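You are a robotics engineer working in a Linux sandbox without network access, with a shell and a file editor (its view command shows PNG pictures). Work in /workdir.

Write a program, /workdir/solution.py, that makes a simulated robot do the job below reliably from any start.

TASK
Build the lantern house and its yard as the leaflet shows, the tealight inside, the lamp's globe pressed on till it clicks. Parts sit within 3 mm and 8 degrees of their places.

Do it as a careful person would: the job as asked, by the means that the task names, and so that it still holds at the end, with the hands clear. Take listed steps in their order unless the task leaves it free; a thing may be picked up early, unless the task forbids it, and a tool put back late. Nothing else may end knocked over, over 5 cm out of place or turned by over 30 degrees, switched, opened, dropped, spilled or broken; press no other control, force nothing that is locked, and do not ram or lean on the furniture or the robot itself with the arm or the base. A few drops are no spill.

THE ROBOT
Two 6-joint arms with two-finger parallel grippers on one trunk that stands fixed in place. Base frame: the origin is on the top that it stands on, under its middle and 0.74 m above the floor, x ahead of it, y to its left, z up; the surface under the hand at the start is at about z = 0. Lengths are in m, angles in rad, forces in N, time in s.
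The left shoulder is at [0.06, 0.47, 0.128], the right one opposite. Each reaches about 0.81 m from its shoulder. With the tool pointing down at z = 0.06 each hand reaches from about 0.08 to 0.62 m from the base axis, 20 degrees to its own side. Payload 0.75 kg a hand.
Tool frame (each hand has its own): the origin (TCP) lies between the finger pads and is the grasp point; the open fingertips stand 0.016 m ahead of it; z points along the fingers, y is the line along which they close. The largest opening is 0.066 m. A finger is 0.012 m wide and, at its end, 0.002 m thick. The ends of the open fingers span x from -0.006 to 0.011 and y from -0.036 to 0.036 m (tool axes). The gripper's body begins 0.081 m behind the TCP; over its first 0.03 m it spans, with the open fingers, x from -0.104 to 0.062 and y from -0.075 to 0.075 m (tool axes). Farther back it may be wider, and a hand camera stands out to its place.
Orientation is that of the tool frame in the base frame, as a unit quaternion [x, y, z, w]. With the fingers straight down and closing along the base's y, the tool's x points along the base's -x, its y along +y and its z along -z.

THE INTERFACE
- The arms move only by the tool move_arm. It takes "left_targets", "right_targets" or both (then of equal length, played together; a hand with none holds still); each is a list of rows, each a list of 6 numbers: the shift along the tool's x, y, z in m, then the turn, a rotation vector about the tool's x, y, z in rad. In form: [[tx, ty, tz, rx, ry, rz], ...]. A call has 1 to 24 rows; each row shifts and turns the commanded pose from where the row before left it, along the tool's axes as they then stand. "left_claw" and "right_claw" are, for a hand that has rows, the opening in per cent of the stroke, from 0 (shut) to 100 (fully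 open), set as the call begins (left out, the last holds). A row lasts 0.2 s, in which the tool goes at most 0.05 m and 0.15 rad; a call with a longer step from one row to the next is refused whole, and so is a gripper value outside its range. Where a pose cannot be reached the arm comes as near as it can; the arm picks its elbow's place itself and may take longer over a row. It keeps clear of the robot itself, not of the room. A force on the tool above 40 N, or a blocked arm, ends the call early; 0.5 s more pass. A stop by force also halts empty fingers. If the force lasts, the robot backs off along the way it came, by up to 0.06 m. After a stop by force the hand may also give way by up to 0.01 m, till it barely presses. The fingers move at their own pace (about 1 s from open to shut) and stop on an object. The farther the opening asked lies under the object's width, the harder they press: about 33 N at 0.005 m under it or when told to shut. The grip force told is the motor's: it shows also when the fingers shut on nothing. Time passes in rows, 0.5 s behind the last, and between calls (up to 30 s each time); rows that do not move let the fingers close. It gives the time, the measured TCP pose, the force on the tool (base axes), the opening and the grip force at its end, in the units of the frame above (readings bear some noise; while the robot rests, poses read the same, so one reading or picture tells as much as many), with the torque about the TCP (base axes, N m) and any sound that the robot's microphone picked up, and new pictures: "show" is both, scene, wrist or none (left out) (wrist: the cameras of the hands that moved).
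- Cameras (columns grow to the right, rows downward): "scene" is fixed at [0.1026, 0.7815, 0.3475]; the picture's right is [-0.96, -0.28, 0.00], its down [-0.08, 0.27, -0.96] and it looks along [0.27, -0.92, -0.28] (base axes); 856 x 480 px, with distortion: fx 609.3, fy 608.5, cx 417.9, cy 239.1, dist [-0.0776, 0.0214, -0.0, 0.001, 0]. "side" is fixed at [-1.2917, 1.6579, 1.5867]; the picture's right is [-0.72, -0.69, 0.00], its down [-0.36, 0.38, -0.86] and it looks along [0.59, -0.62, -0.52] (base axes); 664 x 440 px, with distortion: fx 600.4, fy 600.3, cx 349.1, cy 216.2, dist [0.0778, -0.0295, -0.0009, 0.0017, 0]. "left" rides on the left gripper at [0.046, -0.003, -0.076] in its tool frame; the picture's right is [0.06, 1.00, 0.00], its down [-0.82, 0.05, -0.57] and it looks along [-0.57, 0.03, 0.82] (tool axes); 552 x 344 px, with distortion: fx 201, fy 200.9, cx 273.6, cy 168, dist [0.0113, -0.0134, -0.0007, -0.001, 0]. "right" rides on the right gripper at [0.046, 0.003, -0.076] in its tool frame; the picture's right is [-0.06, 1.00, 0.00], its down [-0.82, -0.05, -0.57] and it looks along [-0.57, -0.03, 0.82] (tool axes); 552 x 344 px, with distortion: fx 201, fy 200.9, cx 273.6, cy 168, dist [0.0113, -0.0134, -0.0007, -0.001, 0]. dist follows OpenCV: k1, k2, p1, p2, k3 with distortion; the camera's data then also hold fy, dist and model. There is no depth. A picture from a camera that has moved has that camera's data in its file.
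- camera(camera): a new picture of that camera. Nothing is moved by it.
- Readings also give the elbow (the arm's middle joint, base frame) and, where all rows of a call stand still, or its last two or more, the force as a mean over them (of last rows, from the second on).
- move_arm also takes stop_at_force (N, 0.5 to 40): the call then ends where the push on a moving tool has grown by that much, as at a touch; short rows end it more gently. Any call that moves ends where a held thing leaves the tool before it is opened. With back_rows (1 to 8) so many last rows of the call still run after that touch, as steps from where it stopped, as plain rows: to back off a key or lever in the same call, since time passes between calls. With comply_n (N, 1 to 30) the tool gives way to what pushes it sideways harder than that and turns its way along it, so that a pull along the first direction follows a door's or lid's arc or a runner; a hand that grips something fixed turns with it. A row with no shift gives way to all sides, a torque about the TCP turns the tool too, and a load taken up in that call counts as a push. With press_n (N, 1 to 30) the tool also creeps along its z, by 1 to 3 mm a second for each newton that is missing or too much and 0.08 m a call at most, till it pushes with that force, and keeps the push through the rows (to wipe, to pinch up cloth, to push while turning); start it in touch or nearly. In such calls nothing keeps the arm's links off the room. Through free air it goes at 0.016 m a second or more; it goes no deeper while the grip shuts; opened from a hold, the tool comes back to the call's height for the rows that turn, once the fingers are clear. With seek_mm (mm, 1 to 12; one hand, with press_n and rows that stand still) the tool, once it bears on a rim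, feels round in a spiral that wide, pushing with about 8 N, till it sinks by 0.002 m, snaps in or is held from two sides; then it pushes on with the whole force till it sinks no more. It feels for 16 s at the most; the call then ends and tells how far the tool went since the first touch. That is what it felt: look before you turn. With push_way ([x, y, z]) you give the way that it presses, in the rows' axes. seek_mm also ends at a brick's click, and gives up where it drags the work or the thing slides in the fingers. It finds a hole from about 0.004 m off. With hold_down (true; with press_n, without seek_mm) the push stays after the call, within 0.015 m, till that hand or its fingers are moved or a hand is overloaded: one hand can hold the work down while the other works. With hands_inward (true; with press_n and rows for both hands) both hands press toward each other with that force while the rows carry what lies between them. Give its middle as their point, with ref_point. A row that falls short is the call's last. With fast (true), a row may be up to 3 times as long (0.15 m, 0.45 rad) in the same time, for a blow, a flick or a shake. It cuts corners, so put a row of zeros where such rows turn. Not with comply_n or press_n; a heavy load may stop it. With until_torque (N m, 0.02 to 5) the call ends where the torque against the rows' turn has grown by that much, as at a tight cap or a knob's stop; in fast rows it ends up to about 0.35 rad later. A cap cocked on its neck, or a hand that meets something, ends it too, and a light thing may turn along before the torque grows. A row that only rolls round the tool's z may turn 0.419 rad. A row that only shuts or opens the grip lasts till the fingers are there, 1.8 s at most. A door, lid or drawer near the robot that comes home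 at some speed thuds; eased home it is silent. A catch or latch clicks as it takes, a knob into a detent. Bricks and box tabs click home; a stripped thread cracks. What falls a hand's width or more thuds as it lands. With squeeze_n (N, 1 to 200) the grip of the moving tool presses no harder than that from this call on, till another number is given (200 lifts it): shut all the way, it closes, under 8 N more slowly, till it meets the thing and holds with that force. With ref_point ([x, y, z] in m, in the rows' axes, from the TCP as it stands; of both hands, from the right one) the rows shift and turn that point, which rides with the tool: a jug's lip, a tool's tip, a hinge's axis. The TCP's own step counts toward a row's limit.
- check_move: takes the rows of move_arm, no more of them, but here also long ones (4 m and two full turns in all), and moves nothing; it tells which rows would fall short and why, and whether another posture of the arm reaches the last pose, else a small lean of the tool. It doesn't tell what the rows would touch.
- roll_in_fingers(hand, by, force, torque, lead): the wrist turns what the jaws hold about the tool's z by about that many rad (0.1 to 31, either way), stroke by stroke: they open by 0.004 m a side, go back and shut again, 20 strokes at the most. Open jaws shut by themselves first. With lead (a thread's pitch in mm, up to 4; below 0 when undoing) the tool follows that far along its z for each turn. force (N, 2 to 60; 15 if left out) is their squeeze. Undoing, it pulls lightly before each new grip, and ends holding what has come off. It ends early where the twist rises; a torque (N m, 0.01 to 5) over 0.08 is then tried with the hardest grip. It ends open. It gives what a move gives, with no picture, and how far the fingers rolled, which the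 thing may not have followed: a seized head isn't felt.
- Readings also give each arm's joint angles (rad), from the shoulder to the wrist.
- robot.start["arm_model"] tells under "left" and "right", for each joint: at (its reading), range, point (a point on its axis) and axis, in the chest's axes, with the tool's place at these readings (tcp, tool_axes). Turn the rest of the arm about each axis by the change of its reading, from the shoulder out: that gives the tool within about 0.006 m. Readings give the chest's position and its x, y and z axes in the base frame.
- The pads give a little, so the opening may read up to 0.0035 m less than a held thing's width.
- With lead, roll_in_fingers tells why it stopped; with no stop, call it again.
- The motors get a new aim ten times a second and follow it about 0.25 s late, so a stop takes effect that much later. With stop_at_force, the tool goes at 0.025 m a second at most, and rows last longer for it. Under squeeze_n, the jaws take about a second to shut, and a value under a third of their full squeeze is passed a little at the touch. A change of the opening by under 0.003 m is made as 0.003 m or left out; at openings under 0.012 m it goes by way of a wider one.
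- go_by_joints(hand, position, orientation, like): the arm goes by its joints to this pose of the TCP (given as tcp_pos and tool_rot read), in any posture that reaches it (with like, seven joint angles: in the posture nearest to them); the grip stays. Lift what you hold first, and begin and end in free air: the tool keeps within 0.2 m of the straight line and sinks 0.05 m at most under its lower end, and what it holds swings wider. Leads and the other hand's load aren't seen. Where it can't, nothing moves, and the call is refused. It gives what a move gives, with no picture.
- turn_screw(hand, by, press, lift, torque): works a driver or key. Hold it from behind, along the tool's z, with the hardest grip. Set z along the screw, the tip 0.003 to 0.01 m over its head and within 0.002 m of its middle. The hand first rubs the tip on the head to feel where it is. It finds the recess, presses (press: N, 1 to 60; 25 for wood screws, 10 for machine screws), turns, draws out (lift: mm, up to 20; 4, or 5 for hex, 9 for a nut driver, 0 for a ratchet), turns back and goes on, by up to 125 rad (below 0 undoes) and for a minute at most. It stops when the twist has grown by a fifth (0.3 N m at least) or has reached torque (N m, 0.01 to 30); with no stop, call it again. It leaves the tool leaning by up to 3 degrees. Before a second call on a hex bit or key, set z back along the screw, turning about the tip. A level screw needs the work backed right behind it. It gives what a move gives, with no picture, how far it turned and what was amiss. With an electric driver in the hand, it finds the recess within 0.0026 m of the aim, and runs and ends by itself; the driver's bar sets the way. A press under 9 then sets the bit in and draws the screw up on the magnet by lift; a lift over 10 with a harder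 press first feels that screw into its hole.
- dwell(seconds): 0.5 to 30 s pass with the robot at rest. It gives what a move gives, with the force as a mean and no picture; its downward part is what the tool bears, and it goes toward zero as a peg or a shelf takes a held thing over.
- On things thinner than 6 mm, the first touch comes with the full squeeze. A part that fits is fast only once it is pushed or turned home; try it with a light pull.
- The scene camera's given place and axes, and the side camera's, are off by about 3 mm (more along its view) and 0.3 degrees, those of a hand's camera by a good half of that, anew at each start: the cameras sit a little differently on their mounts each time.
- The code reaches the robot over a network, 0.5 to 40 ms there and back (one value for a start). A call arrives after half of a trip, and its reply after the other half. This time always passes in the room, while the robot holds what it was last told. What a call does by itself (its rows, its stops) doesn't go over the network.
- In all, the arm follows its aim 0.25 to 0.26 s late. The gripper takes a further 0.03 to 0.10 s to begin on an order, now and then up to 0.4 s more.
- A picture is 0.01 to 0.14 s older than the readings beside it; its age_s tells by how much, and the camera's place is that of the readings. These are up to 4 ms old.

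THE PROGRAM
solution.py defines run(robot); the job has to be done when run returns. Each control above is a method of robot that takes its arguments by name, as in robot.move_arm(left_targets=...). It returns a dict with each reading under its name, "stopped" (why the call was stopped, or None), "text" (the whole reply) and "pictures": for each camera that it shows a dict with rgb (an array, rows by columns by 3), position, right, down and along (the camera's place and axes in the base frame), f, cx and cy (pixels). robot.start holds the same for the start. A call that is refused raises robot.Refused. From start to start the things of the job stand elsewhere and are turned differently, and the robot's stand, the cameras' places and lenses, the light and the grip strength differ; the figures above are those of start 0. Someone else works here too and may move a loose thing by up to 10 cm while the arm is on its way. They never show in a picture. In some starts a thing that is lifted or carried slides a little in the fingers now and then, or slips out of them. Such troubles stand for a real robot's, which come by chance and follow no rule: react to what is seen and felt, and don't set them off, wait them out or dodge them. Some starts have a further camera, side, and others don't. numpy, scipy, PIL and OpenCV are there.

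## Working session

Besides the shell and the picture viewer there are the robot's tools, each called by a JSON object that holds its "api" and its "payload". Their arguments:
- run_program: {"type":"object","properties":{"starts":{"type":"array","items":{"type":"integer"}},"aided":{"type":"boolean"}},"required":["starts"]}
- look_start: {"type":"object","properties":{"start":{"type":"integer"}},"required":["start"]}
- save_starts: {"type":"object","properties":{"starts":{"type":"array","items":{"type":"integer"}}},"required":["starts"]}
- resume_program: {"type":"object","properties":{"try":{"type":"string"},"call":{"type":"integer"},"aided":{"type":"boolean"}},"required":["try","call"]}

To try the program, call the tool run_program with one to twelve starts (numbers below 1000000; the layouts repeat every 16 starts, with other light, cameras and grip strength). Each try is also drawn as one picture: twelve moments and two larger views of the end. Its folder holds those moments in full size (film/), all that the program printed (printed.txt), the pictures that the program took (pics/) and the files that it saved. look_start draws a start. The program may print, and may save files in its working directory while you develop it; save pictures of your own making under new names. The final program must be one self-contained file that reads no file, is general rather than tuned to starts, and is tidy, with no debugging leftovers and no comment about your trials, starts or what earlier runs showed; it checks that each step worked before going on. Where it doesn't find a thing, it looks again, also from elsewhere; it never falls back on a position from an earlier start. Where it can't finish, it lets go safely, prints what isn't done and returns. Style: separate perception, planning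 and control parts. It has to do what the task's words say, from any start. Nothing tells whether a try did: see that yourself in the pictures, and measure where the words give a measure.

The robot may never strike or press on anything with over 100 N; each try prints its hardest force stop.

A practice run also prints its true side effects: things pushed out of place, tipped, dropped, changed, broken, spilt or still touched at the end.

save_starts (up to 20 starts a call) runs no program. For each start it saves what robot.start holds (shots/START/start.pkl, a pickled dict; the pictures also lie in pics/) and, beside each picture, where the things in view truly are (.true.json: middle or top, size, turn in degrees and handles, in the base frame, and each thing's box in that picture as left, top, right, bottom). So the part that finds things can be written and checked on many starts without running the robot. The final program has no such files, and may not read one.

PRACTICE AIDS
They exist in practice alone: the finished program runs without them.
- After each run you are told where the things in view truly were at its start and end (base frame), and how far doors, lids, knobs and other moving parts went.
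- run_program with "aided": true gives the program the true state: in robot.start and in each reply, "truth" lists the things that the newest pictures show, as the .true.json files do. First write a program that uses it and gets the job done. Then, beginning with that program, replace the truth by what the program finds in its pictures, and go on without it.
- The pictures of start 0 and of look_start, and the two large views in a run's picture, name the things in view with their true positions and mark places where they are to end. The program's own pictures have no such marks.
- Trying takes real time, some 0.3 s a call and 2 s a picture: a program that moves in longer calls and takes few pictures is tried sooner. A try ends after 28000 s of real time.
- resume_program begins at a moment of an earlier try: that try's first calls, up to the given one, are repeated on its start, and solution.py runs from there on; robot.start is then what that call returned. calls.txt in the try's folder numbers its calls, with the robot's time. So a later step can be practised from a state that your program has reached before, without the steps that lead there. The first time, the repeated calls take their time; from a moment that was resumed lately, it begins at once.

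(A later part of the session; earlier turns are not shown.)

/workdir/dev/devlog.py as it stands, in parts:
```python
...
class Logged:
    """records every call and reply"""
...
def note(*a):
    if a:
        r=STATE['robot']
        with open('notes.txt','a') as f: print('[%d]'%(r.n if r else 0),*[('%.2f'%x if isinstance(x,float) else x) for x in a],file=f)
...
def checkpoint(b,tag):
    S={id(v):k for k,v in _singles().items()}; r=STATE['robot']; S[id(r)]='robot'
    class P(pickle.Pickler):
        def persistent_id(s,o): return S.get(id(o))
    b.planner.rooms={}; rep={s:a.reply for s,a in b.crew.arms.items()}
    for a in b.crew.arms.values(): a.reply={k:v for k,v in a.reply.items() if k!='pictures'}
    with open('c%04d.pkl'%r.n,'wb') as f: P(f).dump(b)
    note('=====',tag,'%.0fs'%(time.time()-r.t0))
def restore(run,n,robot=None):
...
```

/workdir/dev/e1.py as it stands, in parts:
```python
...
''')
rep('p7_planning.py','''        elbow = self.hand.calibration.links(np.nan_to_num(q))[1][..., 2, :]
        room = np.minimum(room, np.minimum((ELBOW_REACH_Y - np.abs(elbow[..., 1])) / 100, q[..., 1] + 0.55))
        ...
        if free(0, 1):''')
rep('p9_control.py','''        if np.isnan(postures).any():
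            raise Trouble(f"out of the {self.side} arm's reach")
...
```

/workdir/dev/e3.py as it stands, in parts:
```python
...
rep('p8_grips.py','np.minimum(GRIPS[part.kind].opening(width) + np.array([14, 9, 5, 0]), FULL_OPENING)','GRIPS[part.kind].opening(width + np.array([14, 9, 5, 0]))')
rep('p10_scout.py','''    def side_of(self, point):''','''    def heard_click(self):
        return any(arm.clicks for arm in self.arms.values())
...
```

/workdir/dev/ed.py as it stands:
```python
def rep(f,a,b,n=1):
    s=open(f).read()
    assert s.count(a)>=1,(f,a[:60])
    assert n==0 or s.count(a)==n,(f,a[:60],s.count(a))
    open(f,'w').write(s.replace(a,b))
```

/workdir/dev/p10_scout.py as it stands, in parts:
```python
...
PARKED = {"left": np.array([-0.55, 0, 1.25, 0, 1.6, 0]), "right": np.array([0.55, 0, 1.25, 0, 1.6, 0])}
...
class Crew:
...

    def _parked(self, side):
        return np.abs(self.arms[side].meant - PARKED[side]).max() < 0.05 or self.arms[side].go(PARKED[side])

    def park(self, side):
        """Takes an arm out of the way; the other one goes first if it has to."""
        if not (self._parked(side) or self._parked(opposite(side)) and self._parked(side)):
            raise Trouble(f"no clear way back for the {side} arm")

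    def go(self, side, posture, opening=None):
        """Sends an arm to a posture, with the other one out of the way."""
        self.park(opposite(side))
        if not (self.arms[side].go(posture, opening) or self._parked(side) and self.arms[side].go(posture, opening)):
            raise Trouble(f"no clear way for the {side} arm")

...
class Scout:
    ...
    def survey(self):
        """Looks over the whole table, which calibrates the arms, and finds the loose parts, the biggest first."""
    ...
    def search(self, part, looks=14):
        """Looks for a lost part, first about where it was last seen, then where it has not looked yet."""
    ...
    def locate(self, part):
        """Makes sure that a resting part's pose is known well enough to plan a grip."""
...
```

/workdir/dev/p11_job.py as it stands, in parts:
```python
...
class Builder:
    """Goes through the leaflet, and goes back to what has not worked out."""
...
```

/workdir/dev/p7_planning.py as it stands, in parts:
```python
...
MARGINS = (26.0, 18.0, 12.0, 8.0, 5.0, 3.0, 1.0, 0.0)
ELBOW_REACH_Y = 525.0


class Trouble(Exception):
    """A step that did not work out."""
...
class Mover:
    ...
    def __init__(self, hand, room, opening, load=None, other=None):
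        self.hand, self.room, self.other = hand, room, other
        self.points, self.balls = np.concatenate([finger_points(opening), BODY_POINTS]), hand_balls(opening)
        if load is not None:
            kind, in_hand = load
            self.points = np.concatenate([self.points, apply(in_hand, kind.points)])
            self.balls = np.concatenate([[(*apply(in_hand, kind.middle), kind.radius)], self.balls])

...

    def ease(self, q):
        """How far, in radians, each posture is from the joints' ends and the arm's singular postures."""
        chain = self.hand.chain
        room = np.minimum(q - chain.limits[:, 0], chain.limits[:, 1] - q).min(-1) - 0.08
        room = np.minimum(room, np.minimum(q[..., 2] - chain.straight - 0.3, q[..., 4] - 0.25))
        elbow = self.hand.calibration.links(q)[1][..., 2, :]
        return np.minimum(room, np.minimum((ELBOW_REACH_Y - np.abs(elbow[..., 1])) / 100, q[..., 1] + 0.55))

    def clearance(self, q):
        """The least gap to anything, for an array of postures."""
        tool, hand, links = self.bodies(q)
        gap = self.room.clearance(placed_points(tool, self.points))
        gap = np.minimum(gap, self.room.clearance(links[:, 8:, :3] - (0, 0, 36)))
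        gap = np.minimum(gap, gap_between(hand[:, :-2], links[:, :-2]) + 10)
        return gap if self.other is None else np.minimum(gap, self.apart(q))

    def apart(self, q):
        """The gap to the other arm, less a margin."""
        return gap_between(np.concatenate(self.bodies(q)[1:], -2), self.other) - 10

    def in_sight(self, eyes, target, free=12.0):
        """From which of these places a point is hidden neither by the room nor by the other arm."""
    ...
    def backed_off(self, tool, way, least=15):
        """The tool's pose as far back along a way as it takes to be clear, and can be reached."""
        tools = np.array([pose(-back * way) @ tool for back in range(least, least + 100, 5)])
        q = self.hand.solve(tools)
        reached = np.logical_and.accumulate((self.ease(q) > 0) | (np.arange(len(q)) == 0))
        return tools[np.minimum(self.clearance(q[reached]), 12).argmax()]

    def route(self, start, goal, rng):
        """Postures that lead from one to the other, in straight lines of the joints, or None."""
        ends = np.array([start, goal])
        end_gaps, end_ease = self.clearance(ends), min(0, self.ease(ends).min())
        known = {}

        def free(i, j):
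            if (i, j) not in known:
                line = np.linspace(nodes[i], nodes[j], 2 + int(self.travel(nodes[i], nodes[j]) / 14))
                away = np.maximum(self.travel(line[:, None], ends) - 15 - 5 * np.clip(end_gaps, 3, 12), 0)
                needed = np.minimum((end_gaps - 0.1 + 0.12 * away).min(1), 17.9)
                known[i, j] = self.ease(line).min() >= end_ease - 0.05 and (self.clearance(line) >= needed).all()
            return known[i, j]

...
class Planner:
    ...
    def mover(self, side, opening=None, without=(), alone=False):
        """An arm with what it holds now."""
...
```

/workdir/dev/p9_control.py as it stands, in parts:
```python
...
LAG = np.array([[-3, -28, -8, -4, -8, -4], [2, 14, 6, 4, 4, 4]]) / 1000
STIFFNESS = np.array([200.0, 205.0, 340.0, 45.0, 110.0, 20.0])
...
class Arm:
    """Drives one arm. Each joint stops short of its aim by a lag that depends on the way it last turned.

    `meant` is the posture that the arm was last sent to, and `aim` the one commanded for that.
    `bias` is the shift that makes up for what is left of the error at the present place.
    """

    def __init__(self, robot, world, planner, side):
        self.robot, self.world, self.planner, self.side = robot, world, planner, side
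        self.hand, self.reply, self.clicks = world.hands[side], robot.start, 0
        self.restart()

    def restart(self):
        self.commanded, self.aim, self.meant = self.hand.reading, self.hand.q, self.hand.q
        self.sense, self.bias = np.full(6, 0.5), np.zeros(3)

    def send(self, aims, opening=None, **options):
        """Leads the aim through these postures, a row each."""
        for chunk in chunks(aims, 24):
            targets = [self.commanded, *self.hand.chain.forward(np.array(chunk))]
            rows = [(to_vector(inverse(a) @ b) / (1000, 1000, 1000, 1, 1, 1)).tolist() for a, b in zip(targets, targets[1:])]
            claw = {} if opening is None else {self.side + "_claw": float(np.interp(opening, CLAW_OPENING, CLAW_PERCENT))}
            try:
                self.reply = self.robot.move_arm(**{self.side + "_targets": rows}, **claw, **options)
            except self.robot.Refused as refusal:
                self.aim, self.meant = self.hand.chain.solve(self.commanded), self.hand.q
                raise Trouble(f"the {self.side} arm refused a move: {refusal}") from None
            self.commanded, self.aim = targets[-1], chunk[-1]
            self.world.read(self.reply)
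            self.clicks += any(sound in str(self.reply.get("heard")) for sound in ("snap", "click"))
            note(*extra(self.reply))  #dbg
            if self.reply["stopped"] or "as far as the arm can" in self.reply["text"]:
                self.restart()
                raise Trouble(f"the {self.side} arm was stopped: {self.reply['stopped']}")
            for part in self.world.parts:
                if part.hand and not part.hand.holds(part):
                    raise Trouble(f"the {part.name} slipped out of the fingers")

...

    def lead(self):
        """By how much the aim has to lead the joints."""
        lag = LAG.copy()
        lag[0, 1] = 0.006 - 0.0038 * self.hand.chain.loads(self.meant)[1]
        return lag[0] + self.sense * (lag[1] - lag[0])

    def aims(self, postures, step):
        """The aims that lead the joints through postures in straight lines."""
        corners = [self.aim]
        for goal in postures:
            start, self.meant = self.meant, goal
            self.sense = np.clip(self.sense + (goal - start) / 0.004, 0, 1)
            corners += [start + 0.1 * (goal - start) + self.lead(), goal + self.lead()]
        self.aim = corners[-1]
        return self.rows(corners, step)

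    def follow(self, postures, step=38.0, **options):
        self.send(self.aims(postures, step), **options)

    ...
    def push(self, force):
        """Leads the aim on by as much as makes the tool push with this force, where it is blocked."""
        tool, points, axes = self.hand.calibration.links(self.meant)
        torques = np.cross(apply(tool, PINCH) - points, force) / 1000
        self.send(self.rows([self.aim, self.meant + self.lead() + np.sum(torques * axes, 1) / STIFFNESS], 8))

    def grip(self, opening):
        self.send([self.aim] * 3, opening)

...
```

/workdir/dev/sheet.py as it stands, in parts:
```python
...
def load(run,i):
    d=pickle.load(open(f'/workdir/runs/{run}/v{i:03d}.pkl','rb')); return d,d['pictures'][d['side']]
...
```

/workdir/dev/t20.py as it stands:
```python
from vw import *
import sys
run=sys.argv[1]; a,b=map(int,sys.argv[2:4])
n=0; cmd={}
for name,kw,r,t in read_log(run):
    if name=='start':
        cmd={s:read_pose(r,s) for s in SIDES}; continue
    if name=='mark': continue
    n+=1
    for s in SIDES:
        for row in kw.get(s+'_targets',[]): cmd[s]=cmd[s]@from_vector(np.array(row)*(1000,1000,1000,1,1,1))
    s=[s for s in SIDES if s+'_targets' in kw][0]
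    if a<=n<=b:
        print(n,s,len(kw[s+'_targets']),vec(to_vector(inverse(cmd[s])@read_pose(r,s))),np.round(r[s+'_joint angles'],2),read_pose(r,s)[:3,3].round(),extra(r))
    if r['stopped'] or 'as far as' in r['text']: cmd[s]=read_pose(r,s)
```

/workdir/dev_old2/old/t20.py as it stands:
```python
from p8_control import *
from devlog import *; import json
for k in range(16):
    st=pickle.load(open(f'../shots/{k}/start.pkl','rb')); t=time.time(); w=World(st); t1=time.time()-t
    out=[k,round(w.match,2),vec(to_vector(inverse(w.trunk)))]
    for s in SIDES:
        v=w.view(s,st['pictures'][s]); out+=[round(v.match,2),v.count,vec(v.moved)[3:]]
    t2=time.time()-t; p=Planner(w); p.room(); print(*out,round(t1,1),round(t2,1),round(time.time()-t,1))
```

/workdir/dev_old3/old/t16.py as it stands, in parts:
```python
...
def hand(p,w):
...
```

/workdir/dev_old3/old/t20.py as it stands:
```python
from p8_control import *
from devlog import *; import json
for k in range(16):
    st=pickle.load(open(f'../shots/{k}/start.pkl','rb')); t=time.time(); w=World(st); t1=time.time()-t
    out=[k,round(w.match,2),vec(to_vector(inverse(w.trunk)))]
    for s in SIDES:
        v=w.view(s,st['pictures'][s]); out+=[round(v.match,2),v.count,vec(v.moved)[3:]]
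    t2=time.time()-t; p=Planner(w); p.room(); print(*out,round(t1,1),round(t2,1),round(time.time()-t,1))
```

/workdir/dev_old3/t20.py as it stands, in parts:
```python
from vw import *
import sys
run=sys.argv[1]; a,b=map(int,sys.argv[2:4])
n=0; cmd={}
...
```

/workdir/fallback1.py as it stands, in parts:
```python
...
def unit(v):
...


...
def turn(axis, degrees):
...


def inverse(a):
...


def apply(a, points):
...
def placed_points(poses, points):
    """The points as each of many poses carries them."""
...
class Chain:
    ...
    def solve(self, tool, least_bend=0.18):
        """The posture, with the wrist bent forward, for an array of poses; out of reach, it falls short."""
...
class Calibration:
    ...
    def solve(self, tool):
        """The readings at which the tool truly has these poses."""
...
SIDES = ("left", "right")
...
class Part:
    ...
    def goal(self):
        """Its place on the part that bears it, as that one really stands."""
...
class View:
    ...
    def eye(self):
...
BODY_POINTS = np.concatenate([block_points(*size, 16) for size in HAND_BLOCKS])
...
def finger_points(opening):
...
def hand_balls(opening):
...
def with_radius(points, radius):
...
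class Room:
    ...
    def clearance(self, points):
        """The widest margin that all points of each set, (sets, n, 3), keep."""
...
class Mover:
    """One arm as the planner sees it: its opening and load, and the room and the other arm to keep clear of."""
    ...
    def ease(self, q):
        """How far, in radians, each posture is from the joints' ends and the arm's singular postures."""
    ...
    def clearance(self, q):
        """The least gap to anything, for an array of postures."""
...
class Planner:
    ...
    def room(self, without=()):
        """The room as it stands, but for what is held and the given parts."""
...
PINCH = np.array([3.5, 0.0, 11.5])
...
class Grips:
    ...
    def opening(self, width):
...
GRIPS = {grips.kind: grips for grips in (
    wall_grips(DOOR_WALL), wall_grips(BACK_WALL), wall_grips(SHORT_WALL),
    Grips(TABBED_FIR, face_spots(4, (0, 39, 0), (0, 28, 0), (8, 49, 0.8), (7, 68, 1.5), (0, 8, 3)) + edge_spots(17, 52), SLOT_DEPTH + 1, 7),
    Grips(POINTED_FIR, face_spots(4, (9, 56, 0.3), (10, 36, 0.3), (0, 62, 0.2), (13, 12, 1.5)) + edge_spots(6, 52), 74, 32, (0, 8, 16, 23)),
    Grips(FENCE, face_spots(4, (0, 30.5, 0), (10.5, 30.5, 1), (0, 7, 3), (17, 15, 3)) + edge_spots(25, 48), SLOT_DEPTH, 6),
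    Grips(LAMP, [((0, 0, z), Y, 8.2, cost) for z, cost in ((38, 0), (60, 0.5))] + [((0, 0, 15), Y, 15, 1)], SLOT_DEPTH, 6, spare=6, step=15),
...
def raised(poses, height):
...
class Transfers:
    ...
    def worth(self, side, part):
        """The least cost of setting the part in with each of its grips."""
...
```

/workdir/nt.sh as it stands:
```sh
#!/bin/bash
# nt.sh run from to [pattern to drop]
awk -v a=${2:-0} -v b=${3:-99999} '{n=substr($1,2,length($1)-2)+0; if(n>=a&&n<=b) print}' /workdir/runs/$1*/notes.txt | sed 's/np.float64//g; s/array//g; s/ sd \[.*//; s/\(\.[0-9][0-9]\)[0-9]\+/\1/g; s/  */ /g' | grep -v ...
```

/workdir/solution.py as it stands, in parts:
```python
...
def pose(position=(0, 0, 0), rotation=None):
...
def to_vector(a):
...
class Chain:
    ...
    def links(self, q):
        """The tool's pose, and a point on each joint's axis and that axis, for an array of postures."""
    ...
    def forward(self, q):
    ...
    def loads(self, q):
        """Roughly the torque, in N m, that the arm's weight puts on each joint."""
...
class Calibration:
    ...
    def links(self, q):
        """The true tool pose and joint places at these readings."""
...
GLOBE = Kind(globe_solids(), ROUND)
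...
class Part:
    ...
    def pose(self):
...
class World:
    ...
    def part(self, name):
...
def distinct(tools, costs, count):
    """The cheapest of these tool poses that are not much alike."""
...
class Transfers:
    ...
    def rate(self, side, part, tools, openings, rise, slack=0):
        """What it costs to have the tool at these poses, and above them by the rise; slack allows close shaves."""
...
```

```bash
cd /workdir/dev; ../nt.sh 026_start72 18 100 'view|miss|fit ' | head -40; cat > t25.py <<'E'
from p11_job import *
b=restore('026_start72',36); p=b.world.parts[0]; T=b.handler.transfers; h=p.hand
print(h.side,inverse(p.in_hand).round(2),p.width)
g=GRIPS[p.kind]
goals=p.goal@p.kind.turns; tools=goals@inverse(p.in_hand)
m=Mover(h,b.planner.room([p]),g.opening(p.width))
for k,t in enumerate(tools):
    q=h.solve(t); qa=h.solve(raised(t,17))
    if m.ease(q)>-0.2: print(k,round(float(m.ease(q)),2),round(float(m.ease(qa)),2),m.clearance(q[None]),m.clearance(h.solve(raised(t,2))[None]),q.round(2),t[:3,2].round(2),t[:3,1].round(2))
for side in SIDES:
    T.settings={}; w=T.worth(side,p); i=np.argsort(w)[:200:24]
    print(side,np.isfinite(w).sum()//24); 
    for k in np.flatnonzero(np.isfinite(w))[:np.isfinite(w).sum()//24]: pass
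    seen=set()
    for k in np.argsort(w):
        key=(round(apply(g.tools[k],PINCH)[2]),round(np.degrees(np.arccos(-g.tools[k][2,2]))),int(np.sign(g.tools[k][2,0])))
        if np.isfinite(w[k]) and key not in seen: seen.add(key); print('  ',key,round(w[k],2))
E
python3 t25.py
```

```text
[18] survey roof [((3.76), 0.98, ([-172., 76., 42.]))]
[18] survey tealight [((2.86), 0.88, ([-196., -164., 27.]))]
[18] survey chimney [((1.78), 0.86, ([-296., 38., 13.])), ((1.94), 0.9, ([-297., 37., 13.]))]
[18] darkness 0.00 0.00
[18] darkness 13.56 13.56
[18] survey globe [((0.83), 0.68, ([-249., -316., 9.])), ((1.73), 0.81, ([-249., -314., 10.]))]
[18] ===== tealight 139s
[22] find tealight ((2.69), 0.75, 229, ([-196.67, -162.69, 27.13]), ([0., 0., 1.]))
[22] plan tealight right 4.98 direct 4.98 [ 0. -0. 12.] [-0.07 -0.11 -0.99]
[29] closed tealight 36.20 37
[36] TROUBLE the tealight has slid too far in the fingers 
[36] ===== trouble 222s
[48] closed tealight 36.50 37
[53] TROUBLE no clear way for the right hand to take over the tealight 
[53] ===== trouble 304s
[62] closed tealight 36.70 37
[75] lower 27.00 [-0.18 -0.63 -0.59]
[77] set tealight 2 [-0.11, -1.11, 1.35, 0.46, -0.43, 0.0]
[81] RESULT tealight [0.43 0.1 0.64]
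[81] ===== wall 1 395s
[81] plan wall 1 left 1.91 direct 1.91 [ 0. 0. 52.] [ 0.5 0. -0.87]
[90] closed wall 1 3.70 5.00
right [[ 0.52  0.85 -0.03 -1.33]
 [ 0.85 -0.52 -0.06 -3.29]
 [-0.07  0.01 -1.   22.91]
 [ 0.    0.    0.    1.  ]] 37
0 -0.12 -0.12 [-1.] [-1.] [ 0.86  1.09  0.38 -0.12  1.71  1.4 ] [ 0.06 -0.03 -1.  ] [0.52 0.85 0.01]
1 -0.09 -0.12 [-1.] [-1.] [ 0.86  1.07  0.41 -0.11  1.68  1.14] [ 0.07 -0.01 -1.  ] [0.28 0.96 0.01]
2 -0.04 -0.12 [-1.] [1.] [ 0.85  1.05  0.46 -0.1   1.64  0.88] [ 0.07  0.01 -1.  ] [0.02 1.   0.01]
3 -0.01 -0.1 [-1.] [-1.] [ 0.85  1.03  0.49 -0.09  1.61  0.62] [ 0.06  0.02 -1.  ] [-0.24  0.97  0.01]
4 0.01 -0.08 [-1.] [-1.] [ 0.85  1.02  0.51 -0.07  1.6   0.35] [ 0.05  0.04 -1.  ] [-0.48  0.88  0.01]
5 0.01 -0.07 [-1.] [-1.] [ 0.84  1.02  0.51 -0.05  1.59  0.09] [ 0.04  0.05 -1.  ] [-0.69  0.72  0.01]
6 0.01 -0.09 [-1.] [-1.] [ 0.84  1.03  0.5  -0.04  1.6  -0.18] [ 0.03  0.06 -1.  ] [-0.85  0.52  0.01]
7 -0.02 -0.12 [-1.] [-1.] [ 0.84  1.04  0.48 -0.02  1.62 -0.44] [ 0.01  0.07 -1.  ] [-0.96  0.28  0.01]
8 -0.06 -0.12 [1.] [3.] [ 0.83  1.06  0.44 -0.01  1.65 -0.71] [-0.01  0.07 -1.  ] [-1.    0.02  0.01]
9 -0.12 -0.12 [0.] [0.] [ 0.83  1.09  0.38  0.    1.7  -0.97] [-0.02  0.06 -1.  ] [-0.97 -0.24  0.01]
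10 -0.12 -0.12 [-1.] [-1.] [ 0.83  1.09  0.38  0.01  1.71 -1.23] [-0.04  0.05 -1.  ] [-0.88 -0.48  0.01]
11 -0.12 -0.12 [-1.] [-1.] [ 0.83  1.09  0.38  0.01  1.73 -1.49] [-0.05  0.04 -1.  ] [-0.72 -0.69  0.01]
12 -0.12 -0.12 [-1.] [-1.] [ 0.83  1.09  0.38  0.01  1.74 -1.75] [-0.06  0.03 -1.  ] [-0.52 -0.85  0.01]
13 -0.12 -0.12 [-1.] [-1.] [ 0.83  1.09  0.38 -0.    1.76 -2.01] [-0.07  0.01 -1.  ] [-0.28 -0.96  0.01]
14 -0.12 -0.12 [-1.] [-1.] [ 0.83  1.09  0.38 -0.01  1.77 -2.27] [-0.07 -0.01 -1.  ] [-0.02 -1.    0.01]
15 -0.12 -0.12 [-1.] [-1.] [ 0.84  1.09  0.38 -0.03  1.78 -2.53] [-0.06 -0.02 -1.  ] [ 0.24 -0.97  0.01]
16 -0.12 -0.12 [-1.] [-1.] [ 0.84  1.09  0.38 -0.04  1.78 -2.79] [-0.05 -0.04 -1.  ] [ 0.48 -0.88  0.01]
17 -0.12 -0.12 [-1.] [-1.] [ 0.84  1.09  0.38 -0.06  1.79 -3.05] [-0.04 -0.05 -1.  ] [ 0.69 -0.72  0.01]
18 -0.12 -0.12 [-1.] [-1.] [ 0.85  1.09  0.38 -0.08  1.78  2.97] [-0.03 -0.06 -1.  ] [ 0.85 -0.52  0.01]
19 -0.12 -0.12 [-1.] [-1.] [ 0.85  1.09  0.38 -0.09  1.78  2.71] [-0.01 -0.07 -1.  ] [ 0.96 -0.28  0.01]
20 -0.12 -0.12 [0.] [1.] [ 0.86  1.09  0.38 -0.1   1.77  2.45] [ 0.01 -0.07 -1.  ] [ 1.   -0.02  0.01]
21 -0.12 -0.12 [-1.] [-1.] [ 0.86  1.09  0.38 -0.11  1.75  2.19] [ 0.02 -0.06 -1.  ] [0.97 0.24 0.01]
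22 -0.12 -0.12 [-1.] [-1.] [ 0.86  1.09  0.38 -0.12  1.74  1.93] [ 0.04 -0.05 -1.  ] [0.88 0.48 0.01]
23 -0.12 -0.12 [-1.] [-1.] [ 0.86  1.09  0.38 -0.12  1.72  1.67] [ 0.05 -0.04 -1.  ] [0.72 0.69 0.01]
left 34
   (16, 41, 1) 2.35
   (14, 41, 1) 2.47
   (16, 45, 1) 3.5
   (14, 45, 1) 3.62
   (16, 41, -1) 4.23
   (14, 41, -1) 4.25
   (12, 41, -1) 4.38
   (12, 41, 1) 4.5
   (14, 38, 1) 4.74
   (16, 38, 1) 4.76
   (12, 38, 1) 4.85
   (16, 45, -1) 5.11
   (14, 45, -1) 5.18
   (12, 45, -1) 5.31
   (16, 34, 1) 5.42
   (14, 34, 1) 5.52
   (12, 45, 1) 5.71
right 30
   (16, 11, -1) 1.97
   (16, 8, -1) 2.35
   (14, 8, -1) 2.67
   (14, 4, 1) 3.8
   (16, 41, 1) 3.92
   (14, 11, -1) 3.95
   (14, 41, 1) 3.98
   (16, 8, 1) 3.99
   (16, 4, 1) 4.0
   (14, 8, 1) 4.09
   (12, 8, -1) 4.47
   (12, 4, 1) 5.55
   (12, 41, 1) 5.93
   (16, 45, -1) 6.24
   (14, 45, -1) 6.42
```

```bash
cd /workdir/dev; cat > t24.py <<'E'
from p11_job import *
import pickle
from scipy.optimize import least_squares
B,F=pickle.load(open('chk2.pkl','rb')); S=np.array([60.29,-470.18,0])
def cyl(p,R,H):
    a=np.hypot(p[...,0]-S[0],p[...,1]-S[1])-R; b=p[...,2]-H
    return np.hypot(np.maximum(a,0),np.maximum(b,0))+np.minimum(np.maximum(a,b),0)
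tip=placed_points(B,np.array([[3.5,35,16.],[3.5,-35,16]])); r=np.hypot(tip[...,0]-S[0],tip[...,1]-S[1]); k=r.argmin(1); t=tip[np.arange(len(B)),k]; r=r.min(1)
az=np.degrees(np.arctan2(t[:,1]-S[1],t[:,0]-S[0]))
rad=unit((B[:,:3,3]-S)*(1,1,0)); tilt=np.degrees(np.arcsin(-np.sum(B[:,:3,2]*rad,1))); xr=np.sum(B[:,:3,0]*rad,1); yr=np.abs(np.sum(B[:,:3,1]*rad,1))
m=(tilt>25)&(t[:,2]<60)
o=np.argsort(az[m]); rt=np.hypot(B[:,0,3]-S[0],B[:,1,3]-S[1])
for row in np.c_[az,t[:,2],r,rt,tilt,xr*10,yr*10][m][o][::2]: print(row.round().astype(int))
E
python3 t24.py | pr -3 -t -w 120
```

```text
[ -4   7 103 125  44   6   5]		[ 49  19 112 128  51   6   3]		[ 83 -13 107 111  26   9   1]
[  2  43 108 134  44  -6   4]		[ 50  56 115 152  39  -2   8]		[ 87  34 112 118  48   7   1]
[  5  12 109 120  32   8   3]		[ 51  45 114 149  50   0   6]		[ 87  27 102 137  48   0   7]
[ 10  33 114 143  28  -6   6]		[ 53  51 116 135  37   7   5]		[ 91  38 111 147  41   1   8]
[ 12  44 114 140  53  -4   4]		[ 55  30 116 140  45  -6   4]		[ 91  35 112 143  50  -4   5]
[ 14  31 115 136  35   7   5]		[ 56  55 114 139  52   4   5]		[ 91  25 107 130  47   5   5]
[ 17  58 116 145  51   3   5]		[ 56  50 115 143  49  -4   5]		[ 93  38 112 138  41   5   5]
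[ 21   9 105 116  40  -8   1]		[ 57  38 113 145  38  -5   6]		[ 94  23 110 134  36  -7   4]
[ 22  49 117 148  44  -5   6]		[ 58  44 109 146  38   1   8]		[ 95  38 112 150  28  -2   9]
[ 25  38 118 147  50  -4   5]		[ 60  32 113 133  56   4   4]		[ 97  57 114 143  40  -5   5]
[ 26  37 119 147  36   5   6]		[ 62  12 107 134  41   4   6]		[ 97  41 114 146  46  -3   6]
[ 27  17 107 125  51  -6   2]		[ 62  50 112 131  40   6   4]		[ 97  40 112 150  30  -2   8]
[ 28  39 120 136  53  -6   2]		[ 63  49 109 145  41  -2   7]		[ 98  37 114 151  30   1   9]
[ 29  37 118 141  57   4   4]		[ 65  11  98 115  55   5   3]		[ 98  39 115 148  50  -3   6]
[ 32  12 110 120  50  -6   0]		[ 66  55 106 143  41  -1   7]		[ 98  -7  94 111  34  -8   3]
[ 33  47 120 139  43   6   4]		[ 67  48 111 146  35  -4   7]		[ 98  19 110 148  30  -1   9]
[ 35  20 112 144  47   2   6]		[ 69  18 103 140  32   1   8]		[ 99  32 115 152  27   2   9]
[ 36  53 118 150  35   4   7]		[ 70  46 106 139  54  -2   6]		[101  10 111 141  31  -6   6]
[ 39  21 112 130  48  -6   2]		[ 72  59 108 138  40  -5   6]		[101  31 114 142  54   3   5]
[ 40  45 118 155  27  -4   8]		[ 73  50 103 131  54  -4   5]		[102  28 113 150  35  -3   8]
[ 42  52 117 149  49  -4   5]		[ 76  46 104 131  51  -4   5]		[106  38 116 151  35   2   8]
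[ 44  33 118 145  51   4   5]		[ 77  28 102 136  34  -4   7]		[113  43 120 146  46   4   5]
[ 44  10 104 114  58   5   1]		[ 78  57 104 130  46   4   6]		[119  47 121 147  27  -7   5]
[ 47  18 112 150  27   1   9]		[ 79  27 117 128  55  -6   0]		[122  14 110 134  49   4   5]
[ 48 -16  92 100  39   8   1]		[ 79  25 100 132  43  -4   6]
```

```bash
cd /workdir/dev; cat > t24.py <<'E'
from p11_job import *
import pickle
from scipy.optimize import least_squares
B,F=pickle.load(open('chk2.pkl','rb')); S=np.array([60.29,-470.18,0])
def box(p,a,hx,hy,H,cx=0,cy=0):
    q=(p-S-(cx,cy,0))@turn(Z,a)[:3,:3]; d=np.stack([np.abs(q[...,0])-hx,np.abs(q[...,1])-hy,q[...,2]-H],-1)
    return np.linalg.norm(np.maximum(d,0),axis=-1)+np.minimum(d.max(-1),0)
def cyl(p,R,H):
    a=np.hypot(p[...,0]-S[0],p[...,1]-S[1])-R; b=p[...,2]-H
    return np.hypot(np.maximum(a,0),np.maximum(b,0))+np.minimum(np.maximum(a,b),0)
def fit(f,x0,w=0.0):
    x0=np.array(x0,float); R=lambda x:np.r_[f(B,x),w*(x-x0)]
    r=least_squares(R,x0,loss='soft_l1',f_scale=1.5,x_scale=5,max_nfev=60,jac=lambda x:np.array([(R(x+d)-R(x-d))/0.6 for d in 0.3*np.eye(len(x))]).T)
    g=f(B,r.x); print(r.x.round(1),'sd %.1f'%g.std(),np.percentile(g,[1,10,50,90,99]).round(1),(f(F,r.x)<-3).mean().round(4)); return r.x
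for name,pts in (('points',with_radius(np.r_[finger_points(66)[::3],BODY_POINTS[::2]],0)),('balls',hand_balls(66))):
    def f(T,x):
        p=placed_points(T,pts[:,:3]).astype(float)
        return (np.minimum(box(p,*x[:4]),cyl(p,x[4],x[5]))-pts[:,3]).min(1)-x[6]
    print(name); x=fit(f,[-10,85,85,70,60,170,15],0.02)
def f2(T,x):
    P=x[6:].reshape(-1,4); P=np.r_[P,P*(1,-1,1,1)]; p=placed_points(T,P[:,:3]).astype(float)
    return (np.minimum(box(p,*x[:4]),cyl(p,x[4],x[5]))-P[:,3]).min(1)
x=fit(f2,np.r_[-10,85,85,70,60,170, 8,35,16,15, -2,35,16,15, 20,55,-45,15,-20,55,-45,15, 28,74,-85,15,-28,74,-85,15, 62,15,-90,15,-105,24,-100,15],0.03)
E
python3 t24.py
```

```text
points
[-14.9  92.2 111.3 100.8  45.  200.7  -9.1] sd 6.2 [-14.5  -7.9   0.2   6.7  16.7] 0.0302
balls
[-15.4  39.2  46.3  53.6 -28.9 161.8  56.1] sd 5.4 [-17.   -8.2   0.1   5.2   9.2] 0.0275
[-13.3  90.9 102.8  98.3  60.8 168.4   9.7  39.7  23.7  -7.6 -23.7  46.8   8.9 -13.3  26.7  59.  -44.4  -2.9 -26.1  56.8 -66.6   3.7  64.4  94.6 -84.8 -11.9 -41.4 122.7 -78.8 -10.5  61.4  23.1 -78.
   1.9 -98.1  68.6 -57.5 -23.3] sd 5.8 [-15.9  -7.5   0.    6.6  14.3] 0.0348
```

```bash
cd /workdir/dev; cat > t24.py <<'E'
from p11_job import *
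import pickle
from scipy.optimize import least_squares
B,F=pickle.load(open('chk2.pkl','rb')); S=np.array([60.29,-470.18,0])
def fit(f,x0,w=0.0):
    x0=np.array(x0,float); R=lambda x:np.r_[f(B,x),w*(x-x0)]
    r=least_squares(R,x0,loss='soft_l1',f_scale=1.5,x_scale=5,max_nfev=60,jac=lambda x:np.array([(R(x+d)-R(x-d))/0.6 for d in 0.3*np.eye(len(x))]).T)
    g=f(B,r.x); print(r.x.round(1),'sd %.1f'%g.std(),np.percentile(g,[1,10,50,90,99,100]).round(1),(f(F,r.x)<-3).mean().round(4)); return r.x
pts=hand_balls(66)
def f(T,x):
    p=placed_points(T,pts[:,:3]).astype(float); r=np.hypot(p[...,0]-S[0],p[...,1]-S[1])
    return (np.minimum(np.maximum(r-x[0],p[...,2]-x[1]),np.maximum(r-x[2],p[...,2]-x[3]))-pts[:,3]).min(1)
fit(f,[108,90,60,170]); fit(f,[108,70,80,150])
def f(T,x):
    p=placed_points(T,pts[:,:3]).astype(float); r=np.hypot(p[...,0]-S[0],p[...,1]-S[1])
    return (np.hypot(r,np.maximum(p[...,2]-x[1],0)*x[2]/100)-x[0]-pts[:,3]*x[3]/100).min(1)
fit(f,[108,60,100,100])
E
python3 t24.py; python3 t20.py 026_start72 531 531; python3 t20.py 026_start75 471 471; python3 t20.py 026_start75 468 470
```

```text
[108.3  80.8  35.4 165.5] sd 6.3 [-17.1  -8.4   0.1   6.8  16.1  22.7] 0.0267
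[108.6  77.4  41.4 162.5] sd 6.3 [-17.3  -8.8   0.2   6.3  17.3  25.7] 0.0291
[110.8  53.3 131.8  96.5] sd 9.4 [-22.5 -11.6   0.2   7.4  29.8  67.9] 0.0326
531 right 19 [37.74, -20.34, 1.83, -35.73, -32.9, -78.54] [ 0.12 -0.02  0.    2.42  0.37  1.53 -1.84] [ 174. -383.   75.] ["right hand out of reach, approached as far as the arm can: row 5 (row 5: the arm would meet the robot's body; short by 0.004 m and 0.105 rad)"]
471 right 7 [7.18, -2.09, -22.94, 0.22, -0.89, 0.71] [ 1.58 -0.17  0.    2.51 -0.08  1.29 -0.08] [  74. -340.   50.] ["right hand out of reach, approached as far as the arm can: row 1 (row 1: the arm would meet the robot's body; short by 0.005 m and 0.017 rad)"]
468 right 13 [-3.06, -1.69, -3.07, 0.51, 0.18, 0.86] [ 1.58 -0.17  0.    2.5  -0.07  1.3  -0.08] [  73. -339.   50.] []
469 right 1 [-3.13, -1.88, -2.88, 0.47, 0.1, 0.68] [ 1.58 -0.17  0.    2.51 -0.07  1.3  -0.08] [  73. -339.   50.] []
470 right 3 [-3.06, -2.48, -2.85, 0.67, 0.11, 0.56] [ 1.58 -0.17  0.    2.51 -0.08  1.3  -0.08] [  74. -339.   50.] []
```

```bash
cd /workdir/dev; python3 - <<'E'
from ed import rep
# ---- planning
f='p7_planning.py'
rep(f,'''ELBOW_REACH_Y = 525.0
''','''ELBOW_REACH_Y = 525.0
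# The radii and heights of the zone about an arm's base that the robot keeps its hand out of, roughly
KEEP_OUT = ((118, 91), (45, 176))
''')
rep(f,'''        self.points, self.balls = np.concatenate([finger_points(opening), BODY_POINTS]), hand_balls(opening)
''','''        self.points = np.concatenate([finger_points(opening), BODY_POINTS])
        self.balls = self.bare = hand_balls(opening)
''')
rep(f,'''    def ease(self, q):
        """How far, in radians, each posture is from the joints' ends and the arm's singular postures."""
''','''    def off_base(self, q):
        """How far the hand is outside the zone about its arm's base."""
        chain = self.hand.chain
        balls = placed_points(chain.forward(q), self.bare[:, :3])
        out = np.linalg.norm(balls[..., :2] - chain.shoulder[:2], axis=-1)
        gaps = np.min([np.maximum(out - radius, balls[..., 2] - height) for radius, height in KEEP_OUT], axis=0)
        return (gaps - self.bare[:, 3]).min(-1)

    def ease(self, q):
        """About how many radians each posture is from the joints' ends, singular postures and the arm's base."""
''')
rep(f,'''        elbow = self.hand.calibration.links(q)[1][..., 2, :]
''','''        room = np.minimum(room, np.interp(self.off_base(q), (-60, -25, 0, 100), (-0.4, -0.06, 0, 1.5)))
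        elbow = self.hand.calibration.links(q)[1][..., 2, :]
''')
rep(f,'''        reached = np.logical_and.accumulate((self.ease(q) > 0) | (np.arange(len(q)) == 0))
        return tools''','''        ease, apart = self.ease(q), self.apart(q)
        reached = np.logical_and.accumulate((ease >= min(0, ease[0] - 0.01)) & (apart >= min(0, apart[0] - 3)))
        return tools''')
rep(f,'''        return gap if self.other is None else np.minimum(gap, self.apart(q))
''','''        return np.minimum(gap, self.apart(q))
''')
rep(f,'''        """The gap to the other arm, less a margin."""
''','''        """The gap to the other arm, less a margin."""
        if self.other is None:
            return np.full(len(q), np.inf)
''')
rep(f,'''known[i, j] = self.ease(line).min() >= end_ease - 0.05 and (self.clearance(line) >= needed).all()''',
'''known[i, j] = (self.ease(line).min() >= end_ease - 0.05 and (self.clearance(line) >= needed).all()
                               and (self.off_base(line) >= np.minimum((end_off - 1 + 0.12 * away).min(1), 5)).all())''')
rep(f,'''        end_gaps, end_ease = self.clearance(ends), min(0, self.ease(ends).min())
''','''        end_gaps, end_off, end_ease = self.clearance(ends), self.off_base(ends), min(0, self.ease(ends).min())
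''')

# ---- control
f='p9_control.py'
rep(f,'''    `bias` is the shift that makes up for what is left of the error at the present place.
''','''    `bias` is the shift that makes up for what is left of the error at the present place.
    After a stop the arm is `astray`: the pose that the robot commands is not exactly known.
''')
rep(f,'''        self.hand, self.reply, self.clicks = world.hands[side], robot.start, 0
''','''        self.hand, self.reply, self.clicks, self.sag = world.hands[side], robot.start, 0, None
''')
rep(f,'''        self.sense, self.bias = np.full(6, 0.5), np.zeros(3)

''','''        self.sense, self.bias, self.astray = np.full(6, 0.5), np.zeros(3), True

    def home(self, posture):
        """Comes to a free posture, always in the same way: the lag there repeats, which tells the commanded pose."""
        for _ in range(1 if self.sag is None else 2):
            self.follow([posture - 0.06])
            self.follow([posture])
            if self.sag is None:
                self.sag = inverse(self.commanded) @ self.hand.reading
            note('home', self.side, vec(to_vector(inverse(self.commanded @ self.sag) @ self.hand.reading)))  #dbg
            self.commanded = self.hand.reading @ inverse(self.sag)
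            self.aim = self.hand.chain.solve(self.commanded)
        self.astray = False

    def steps(self, aims):
        """The rows of a call that leads the aim through these postures."""
        targets = [self.commanded, *self.hand.chain.forward(np.array(aims))]
        rows = [to_vector(inverse(a) @ b) / (1000, 1000, 1000, 1, 1, 1) for a, b in zip(targets, targets[1:])]
        return {self.side + "_targets": np.array(rows).tolist()}

    def may_go(self, postures):
        """Asks the robot whether it would let the arm go through these postures."""
        corners = [self.aim, *(q + self.lead(q, 1.0 * (q > before)) for before, q in zip([self.meant, *postures], postures))]
        aims = np.concatenate([np.linspace(a, b, 1 + 24 // len(postures))[1:] for a, b in zip(corners, corners[1:])])
        try:
            return "fall short" not in self.robot.check_move(**self.steps(aims))["text"]
        except self.robot.Refused:
            return True

''')
rep(f,'''            targets = [self.commanded, *self.hand.chain.forward(np.array(chunk))]
            rows = [(to_vector(inverse(a) @ b) / (1000, 1000, 1000, 1, 1, 1)).tolist() for a, b in zip(targets, targets[1:])]
''','')
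rep(f,'''self.robot.move_arm(**{self.side + "_targets": rows}, **claw, **options)''','''self.robot.move_arm(**self.steps(chunk), **claw, **options)''')
rep(f,'''            self.commanded, self.aim = targets[-1], chunk[-1]
''','''            self.commanded, self.aim = self.hand.chain.forward(chunk[-1]), chunk[-1]
''')
rep(f,'''    def lead(self):
        """By how much the aim has to lead the joints."""
        lag = LAG.copy()
        lag[0, 1] = 0.006 - 0.0038 * self.hand.chain.loads(self.meant)[1]
        return lag[0] + self.sense * (lag[1] - lag[0])
''','''    def lead(self, posture, sense):
        """By how much the aim has to lead the joints, which last turned backward (0) or forward (1)."""
        lag = LAG.copy()
        lag[0, 1] = 0.006 - 0.0038 * self.hand.chain.loads(posture)[1]
        return lag[0] + sense * (lag[1] - lag[0])
''')
rep(f,'''            corners += [start + 0.1 * (goal - start) + self.lead(), goal + self.lead()]
''','''            lead = self.lead(goal, self.sense)
            corners += [start + 0.1 * (goal - start) + lead, goal + lead]
''')
rep(f,'''        self.send(self.rows([self.aim, self.meant + self.lead() + np.sum(torques * axes, 1) / STIFFNESS], 8))
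''','''        aim = self.meant + self.lead(self.meant, self.sense) + np.sum(torques * axes, 1) / STIFFNESS
        self.send(self.rows([self.aim, aim], 8))
''')
f='p10_scout.py'
rep(f,'''    def _parked(self, side):
''','''    def parked(self, side):
        """Takes an arm out of the way if it has a clear route, and tells whether it is."""
''')
rep(f,'self._parked(','self.parked(',0)
rep(f,'''    def go(self, side, posture, opening=None):''','''    def home(self):
        """Finds the commanded poses anew after a stop, which may have changed those of both arms."""
        if any(arm.astray for arm in self.arms.values()):
            for side in SIDES:
                self.arms[side].astray = True
                self.park(side)
            for side in SIDES:
                self.arms[side].home(PARKED[side])

    def go(self, side, posture, opening=None):''')
E
cat > x_base.py <<'E'
import sys; sys.path.insert(0,'/workdir/dev')
from p11_job import *
import pickle
def run(robot):
    robot=Logged(robot); b=Builder(robot); b.crew.home(); b.scout.survey(); g=b.world.part('globe'); b.scout.locate(g); checkpoint(b,'globe')
    b.crew.park('left'); b.crew.park('right'); checkpoint(b,'parked')
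    arm=b.crew.arms['right']; T=b.handler.transfers; G=GRIPS[GLOBE]; tools=g.place@G.tools
    costs=T.rate('right',g,raised(tools,1.0),G.opening(G.widths),35,1); m=b.planner.mover('right',31,[g])
    base=apply(arm.hand.calibration.base,arm.hand.chain.shoulder); rad=unit((g.middle-base)*(1,1,0)); print(g.place,np.linalg.norm((g.middle-base)[:2]),np.isfinite(costs).sum())
    idx=distinct(G.tools*np.array([3,3,3,25]),costs,40); out=[]
    for op in (66,31):
        arm.grip(op)
        for i in idx:
            q=arm.hand.solve(np.array([pose(d*rad)@tools[i] for d in np.linspace(24,-14,20)])); via=np.linspace(arm.aim,arm.hand.solve(pose(60*rad+40*Z)@tools[i]),5)[1:]
            t=robot.check_move(**arm.steps(np.r_[via,q+arm.lead(q[-1],1)]))['text']
            import re; k=re.search(r'\(row (\d+)',t); d=24-2*(int(k.group(1))-5) if k else -16
            q0=arm.hand.solve(tools[i]); out.append((op,i,d))
            print(op,i,'first blocked at',d,'cost %.1f off %.0f gap %.0f'%(costs[i],m.off_base(q0),m.clearance(q0[None])[0]),'z',tools[i][:3,2]@np.c_[rad,np.cross(Z,rad),Z],'x.rad %.2f'%(tools[i][:3,0]@rad),apply(inverse(G.tools[i]),[0,0,0]).round(1))
E
cp x_base.py ../solution.py; python3 -c "import p11_job"
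```

```text
(no output)
```

{"api": "run_program", "payload": {"starts": [75]}}

```text
start 75: the program ran to its end; ended at 143 s after 71 calls; force stops 0; side effects: none; picture: runs/030_start75/film.png
truly, at the start (base frame, m): battery tealight middle [0.139, -0.189, 0.024], turned -63.0 degrees; door wall middle [0.214, 0.336, 0.041], turned -90.0 degrees; two window wall middle [0.282, 0.336, 0.041], turned -90.0 degrees; short wall middle [0.35, 0.336, 0.041], turned -90.0 degrees; short wall middle [0.418, 0.336, 0.041], turned -90.0 degrees; picket fence middle [0.214, 0.226, 0.031], turned -90.0 degrees; picket fence middle [0.282, 0.226, 0.031], turned -90.0 degrees; picket fence middle [0.35, 0.226, 0.031], turned -90.0 degrees; tabbed fir half middle [0.284, -0.199, 0.052], turned -90.0 degrees; pointed fir half middle [0.284, -0.304, 0.049], turned -90.0 degrees; tabbed fir half middle [0.352, -0.199, 0.052], turned -90.0 degrees; pointed fir half middle [0.352, -0.304, 0.049], turned -90.0 degrees; tabbed fir half middle [0.42, -0.199, 0.052], turned -90.0 degrees; pointed fir half middle [0.42, -0.304, 0.049], turned -90.0 degrees; lamp post middle [0.204, -0.244, 0.052], turned -90.0 degrees; snowy roof middle [0.197, 0.022, 0.042], turned 93.0 degrees
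truly, at the end (base frame, m): battery tealight middle [0.139, -0.189, 0.024], turned -63.0 degrees; door wall middle [0.214, 0.336, 0.041], turned -90.0 degrees; two window wall middle [0.282, 0.336, 0.041], turned -90.0 degrees; short wall middle [0.35, 0.336, 0.041], turned -90.0 degrees; short wall middle [0.418, 0.336, 0.041], turned -90.0 degrees; picket fence middle [0.214, 0.226, 0.031], turned -90.0 degrees; picket fence middle [0.282, 0.226, 0.031], turned -90.0 degrees; picket fence middle [0.35, 0.226, 0.031], turned -90.0 degrees; tabbed fir half middle [0.284, -0.199, 0.052], turned -90.0 degrees; pointed fir half middle [0.284, -0.304, 0.049], turned -90.0 degrees; tabbed fir half middle [0.352, -0.199, 0.052], turned -90.0 degrees; pointed fir half middle [0.352, -0.304, 0.049], turned -90.0 degrees; tabbed fir half middle [0.42, -0.199, 0.052], turned -90.0 degrees; pointed fir half middle [0.42, -0.304, 0.049], turned -90.0 degrees; lamp post middle [0.204, -0.244, 0.052], turned -90.0 degrees; snowy roof middle [0.197, 0.022, 0.042], turned 93.0 degrees
d at -4 cost 7.3 off -8 gap 1 z [-0.47 -0.09 -0.88] x.rad -0.85 [ 3.5 -0.  11.5]
66 436 first blocked at -10 cost 7.3 off -9 gap 1 z [-0.47  0.17 -0.87] x.rad -0.84 [ 3.5 -0.  11.5]
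66 1636 first blocked at -12 cost 9.9 off -6 gap -1 z [-0.49  0.04 -0.87] x.rad -0.87 [3.5 0.  9.2]
66 1684 first blocked at -4 cost 10.5 off -10 gap -1 z [-0.47 -0.09 -0.88] x.rad -0.85 [ 3.5 -0.   9.2]
66 1588 first blocked at -10 cost 10.5 off -10 gap -1 z [-0.47  0.17 -0.87] x.rad -0.84 [ 3.5 -0.   9.2]
66 45 first blocked at 8 cost 11.0 off -12 gap 0 z [-0.42 -0.21 -0.88] x.rad -0.77 [ 3.5  0.  11.5]
66 43 first blocked at 2 cost 11.3 off -13 gap -1 z [-0.61 -0.32 -0.73] x.rad -0.63 [ 3.5 -0.  11.5]
66 1197 first blocked at 8 cost 11.3 off -13 gap -1 z [-0.42 -0.21 -0.88] x.rad -0.77 [3.5 0.  9.2]
66 42 first blocked at 6 cost 11.4 off -13 gap 0 z [-0.61 -0.32 -0.73] x.rad 0.63 [ 3.5  0.  11.5]
66 1194 first blocked at 8 cost 11.8 off -15 gap -1 z [-0.61 -0.32 -0.73] x.rad 0.63 [3.5 0.  9.2]
66 40 first blocked at -2 cost 14.7 off -14 gap 0 z [-0.75 -0.4  -0.53] x.rad 0.45 [ 3.5  0.  11.5]
66 1192 first blocked at 0 cost 14.9 off -16 gap -1 z [-0.75 -0.4  -0.53] x.rad 0.45 [3.5 0.  9.2]
31 484 first blocked at -12 cost 6.7 off -5 gap 1 z [-0.49  0.04 -0.87] x.rad -0.87 [ 3.5 -0.  11.5]
31 532 first blocked at -6 cost 7.3 off -8 gap 1 z [-0.47 -0.09 -0.88] x.rad -0.85 [ 3.5 -0.  11.5]
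31 436 first blocked at -12 cost 7.3 off -9 gap 1 z [-0.47  0.17 -0.87] x.rad -0.84 [ 3.5 -0.  11.5]
31 1636 first blocked at -12 cost 9.9 off -6 gap -1 z [-0.49  0.04 -0.87] x.rad -0.87 [3.5 0.  9.2]
31 1684 first blocked at -4 cost 10.5 off -10 gap -1 z [-0.47 -0.09 -0.88] x.rad -0.85 [ 3.5 -0.   9.2]
31 1588 first blocked at -12 cost 10.5 off -10 gap -1 z [-0.47  0.17 -0.87] x.rad -0.84 [ 3.5 -0.   9.2]
31 45 first blocked at 2 cost 11.0 off -12 gap 0 z [-0.42 -0.21 -0.88] x.rad -0.77 [ 3.5  0.  11.5]
31 43 first blocked at -4 cost 11.3 off -13 gap -1 z [-0.61 -0.32 -0.73] x.rad -0.63 [ 3.5 -0.  11.5]
31 1197 first blocked at 4 cost 11.3 off -13 gap -1 z [-0.42 -0.21 -0.88] x.rad -0.77 [3.5 0.  9.2]
31 42 first blocked at 0 cost 11.4 off -13 gap 0 z [-0.61 -0.32 -0.73] x.rad 0.63 [ 3.5  0.  11.5]
31 1194 first blocked at 2 cost 11.8 off -15 gap -1 z [-0.61 -0.32 -0.73] x.rad 0.63 [3.5 0.  9.2]
31 40 first blocked at -6 cost 14.7 off -14 gap 0 z [-0.75 -0.4  -0.53] x.rad 0.45 [ 3.5  0.  11.5]
31 1192 first blocked at -6 cost 14.9 off -16 gap -1 z [-0.75 -0.4  -0.53] x.rad 0.45 [3.5 0.  9.2]
```

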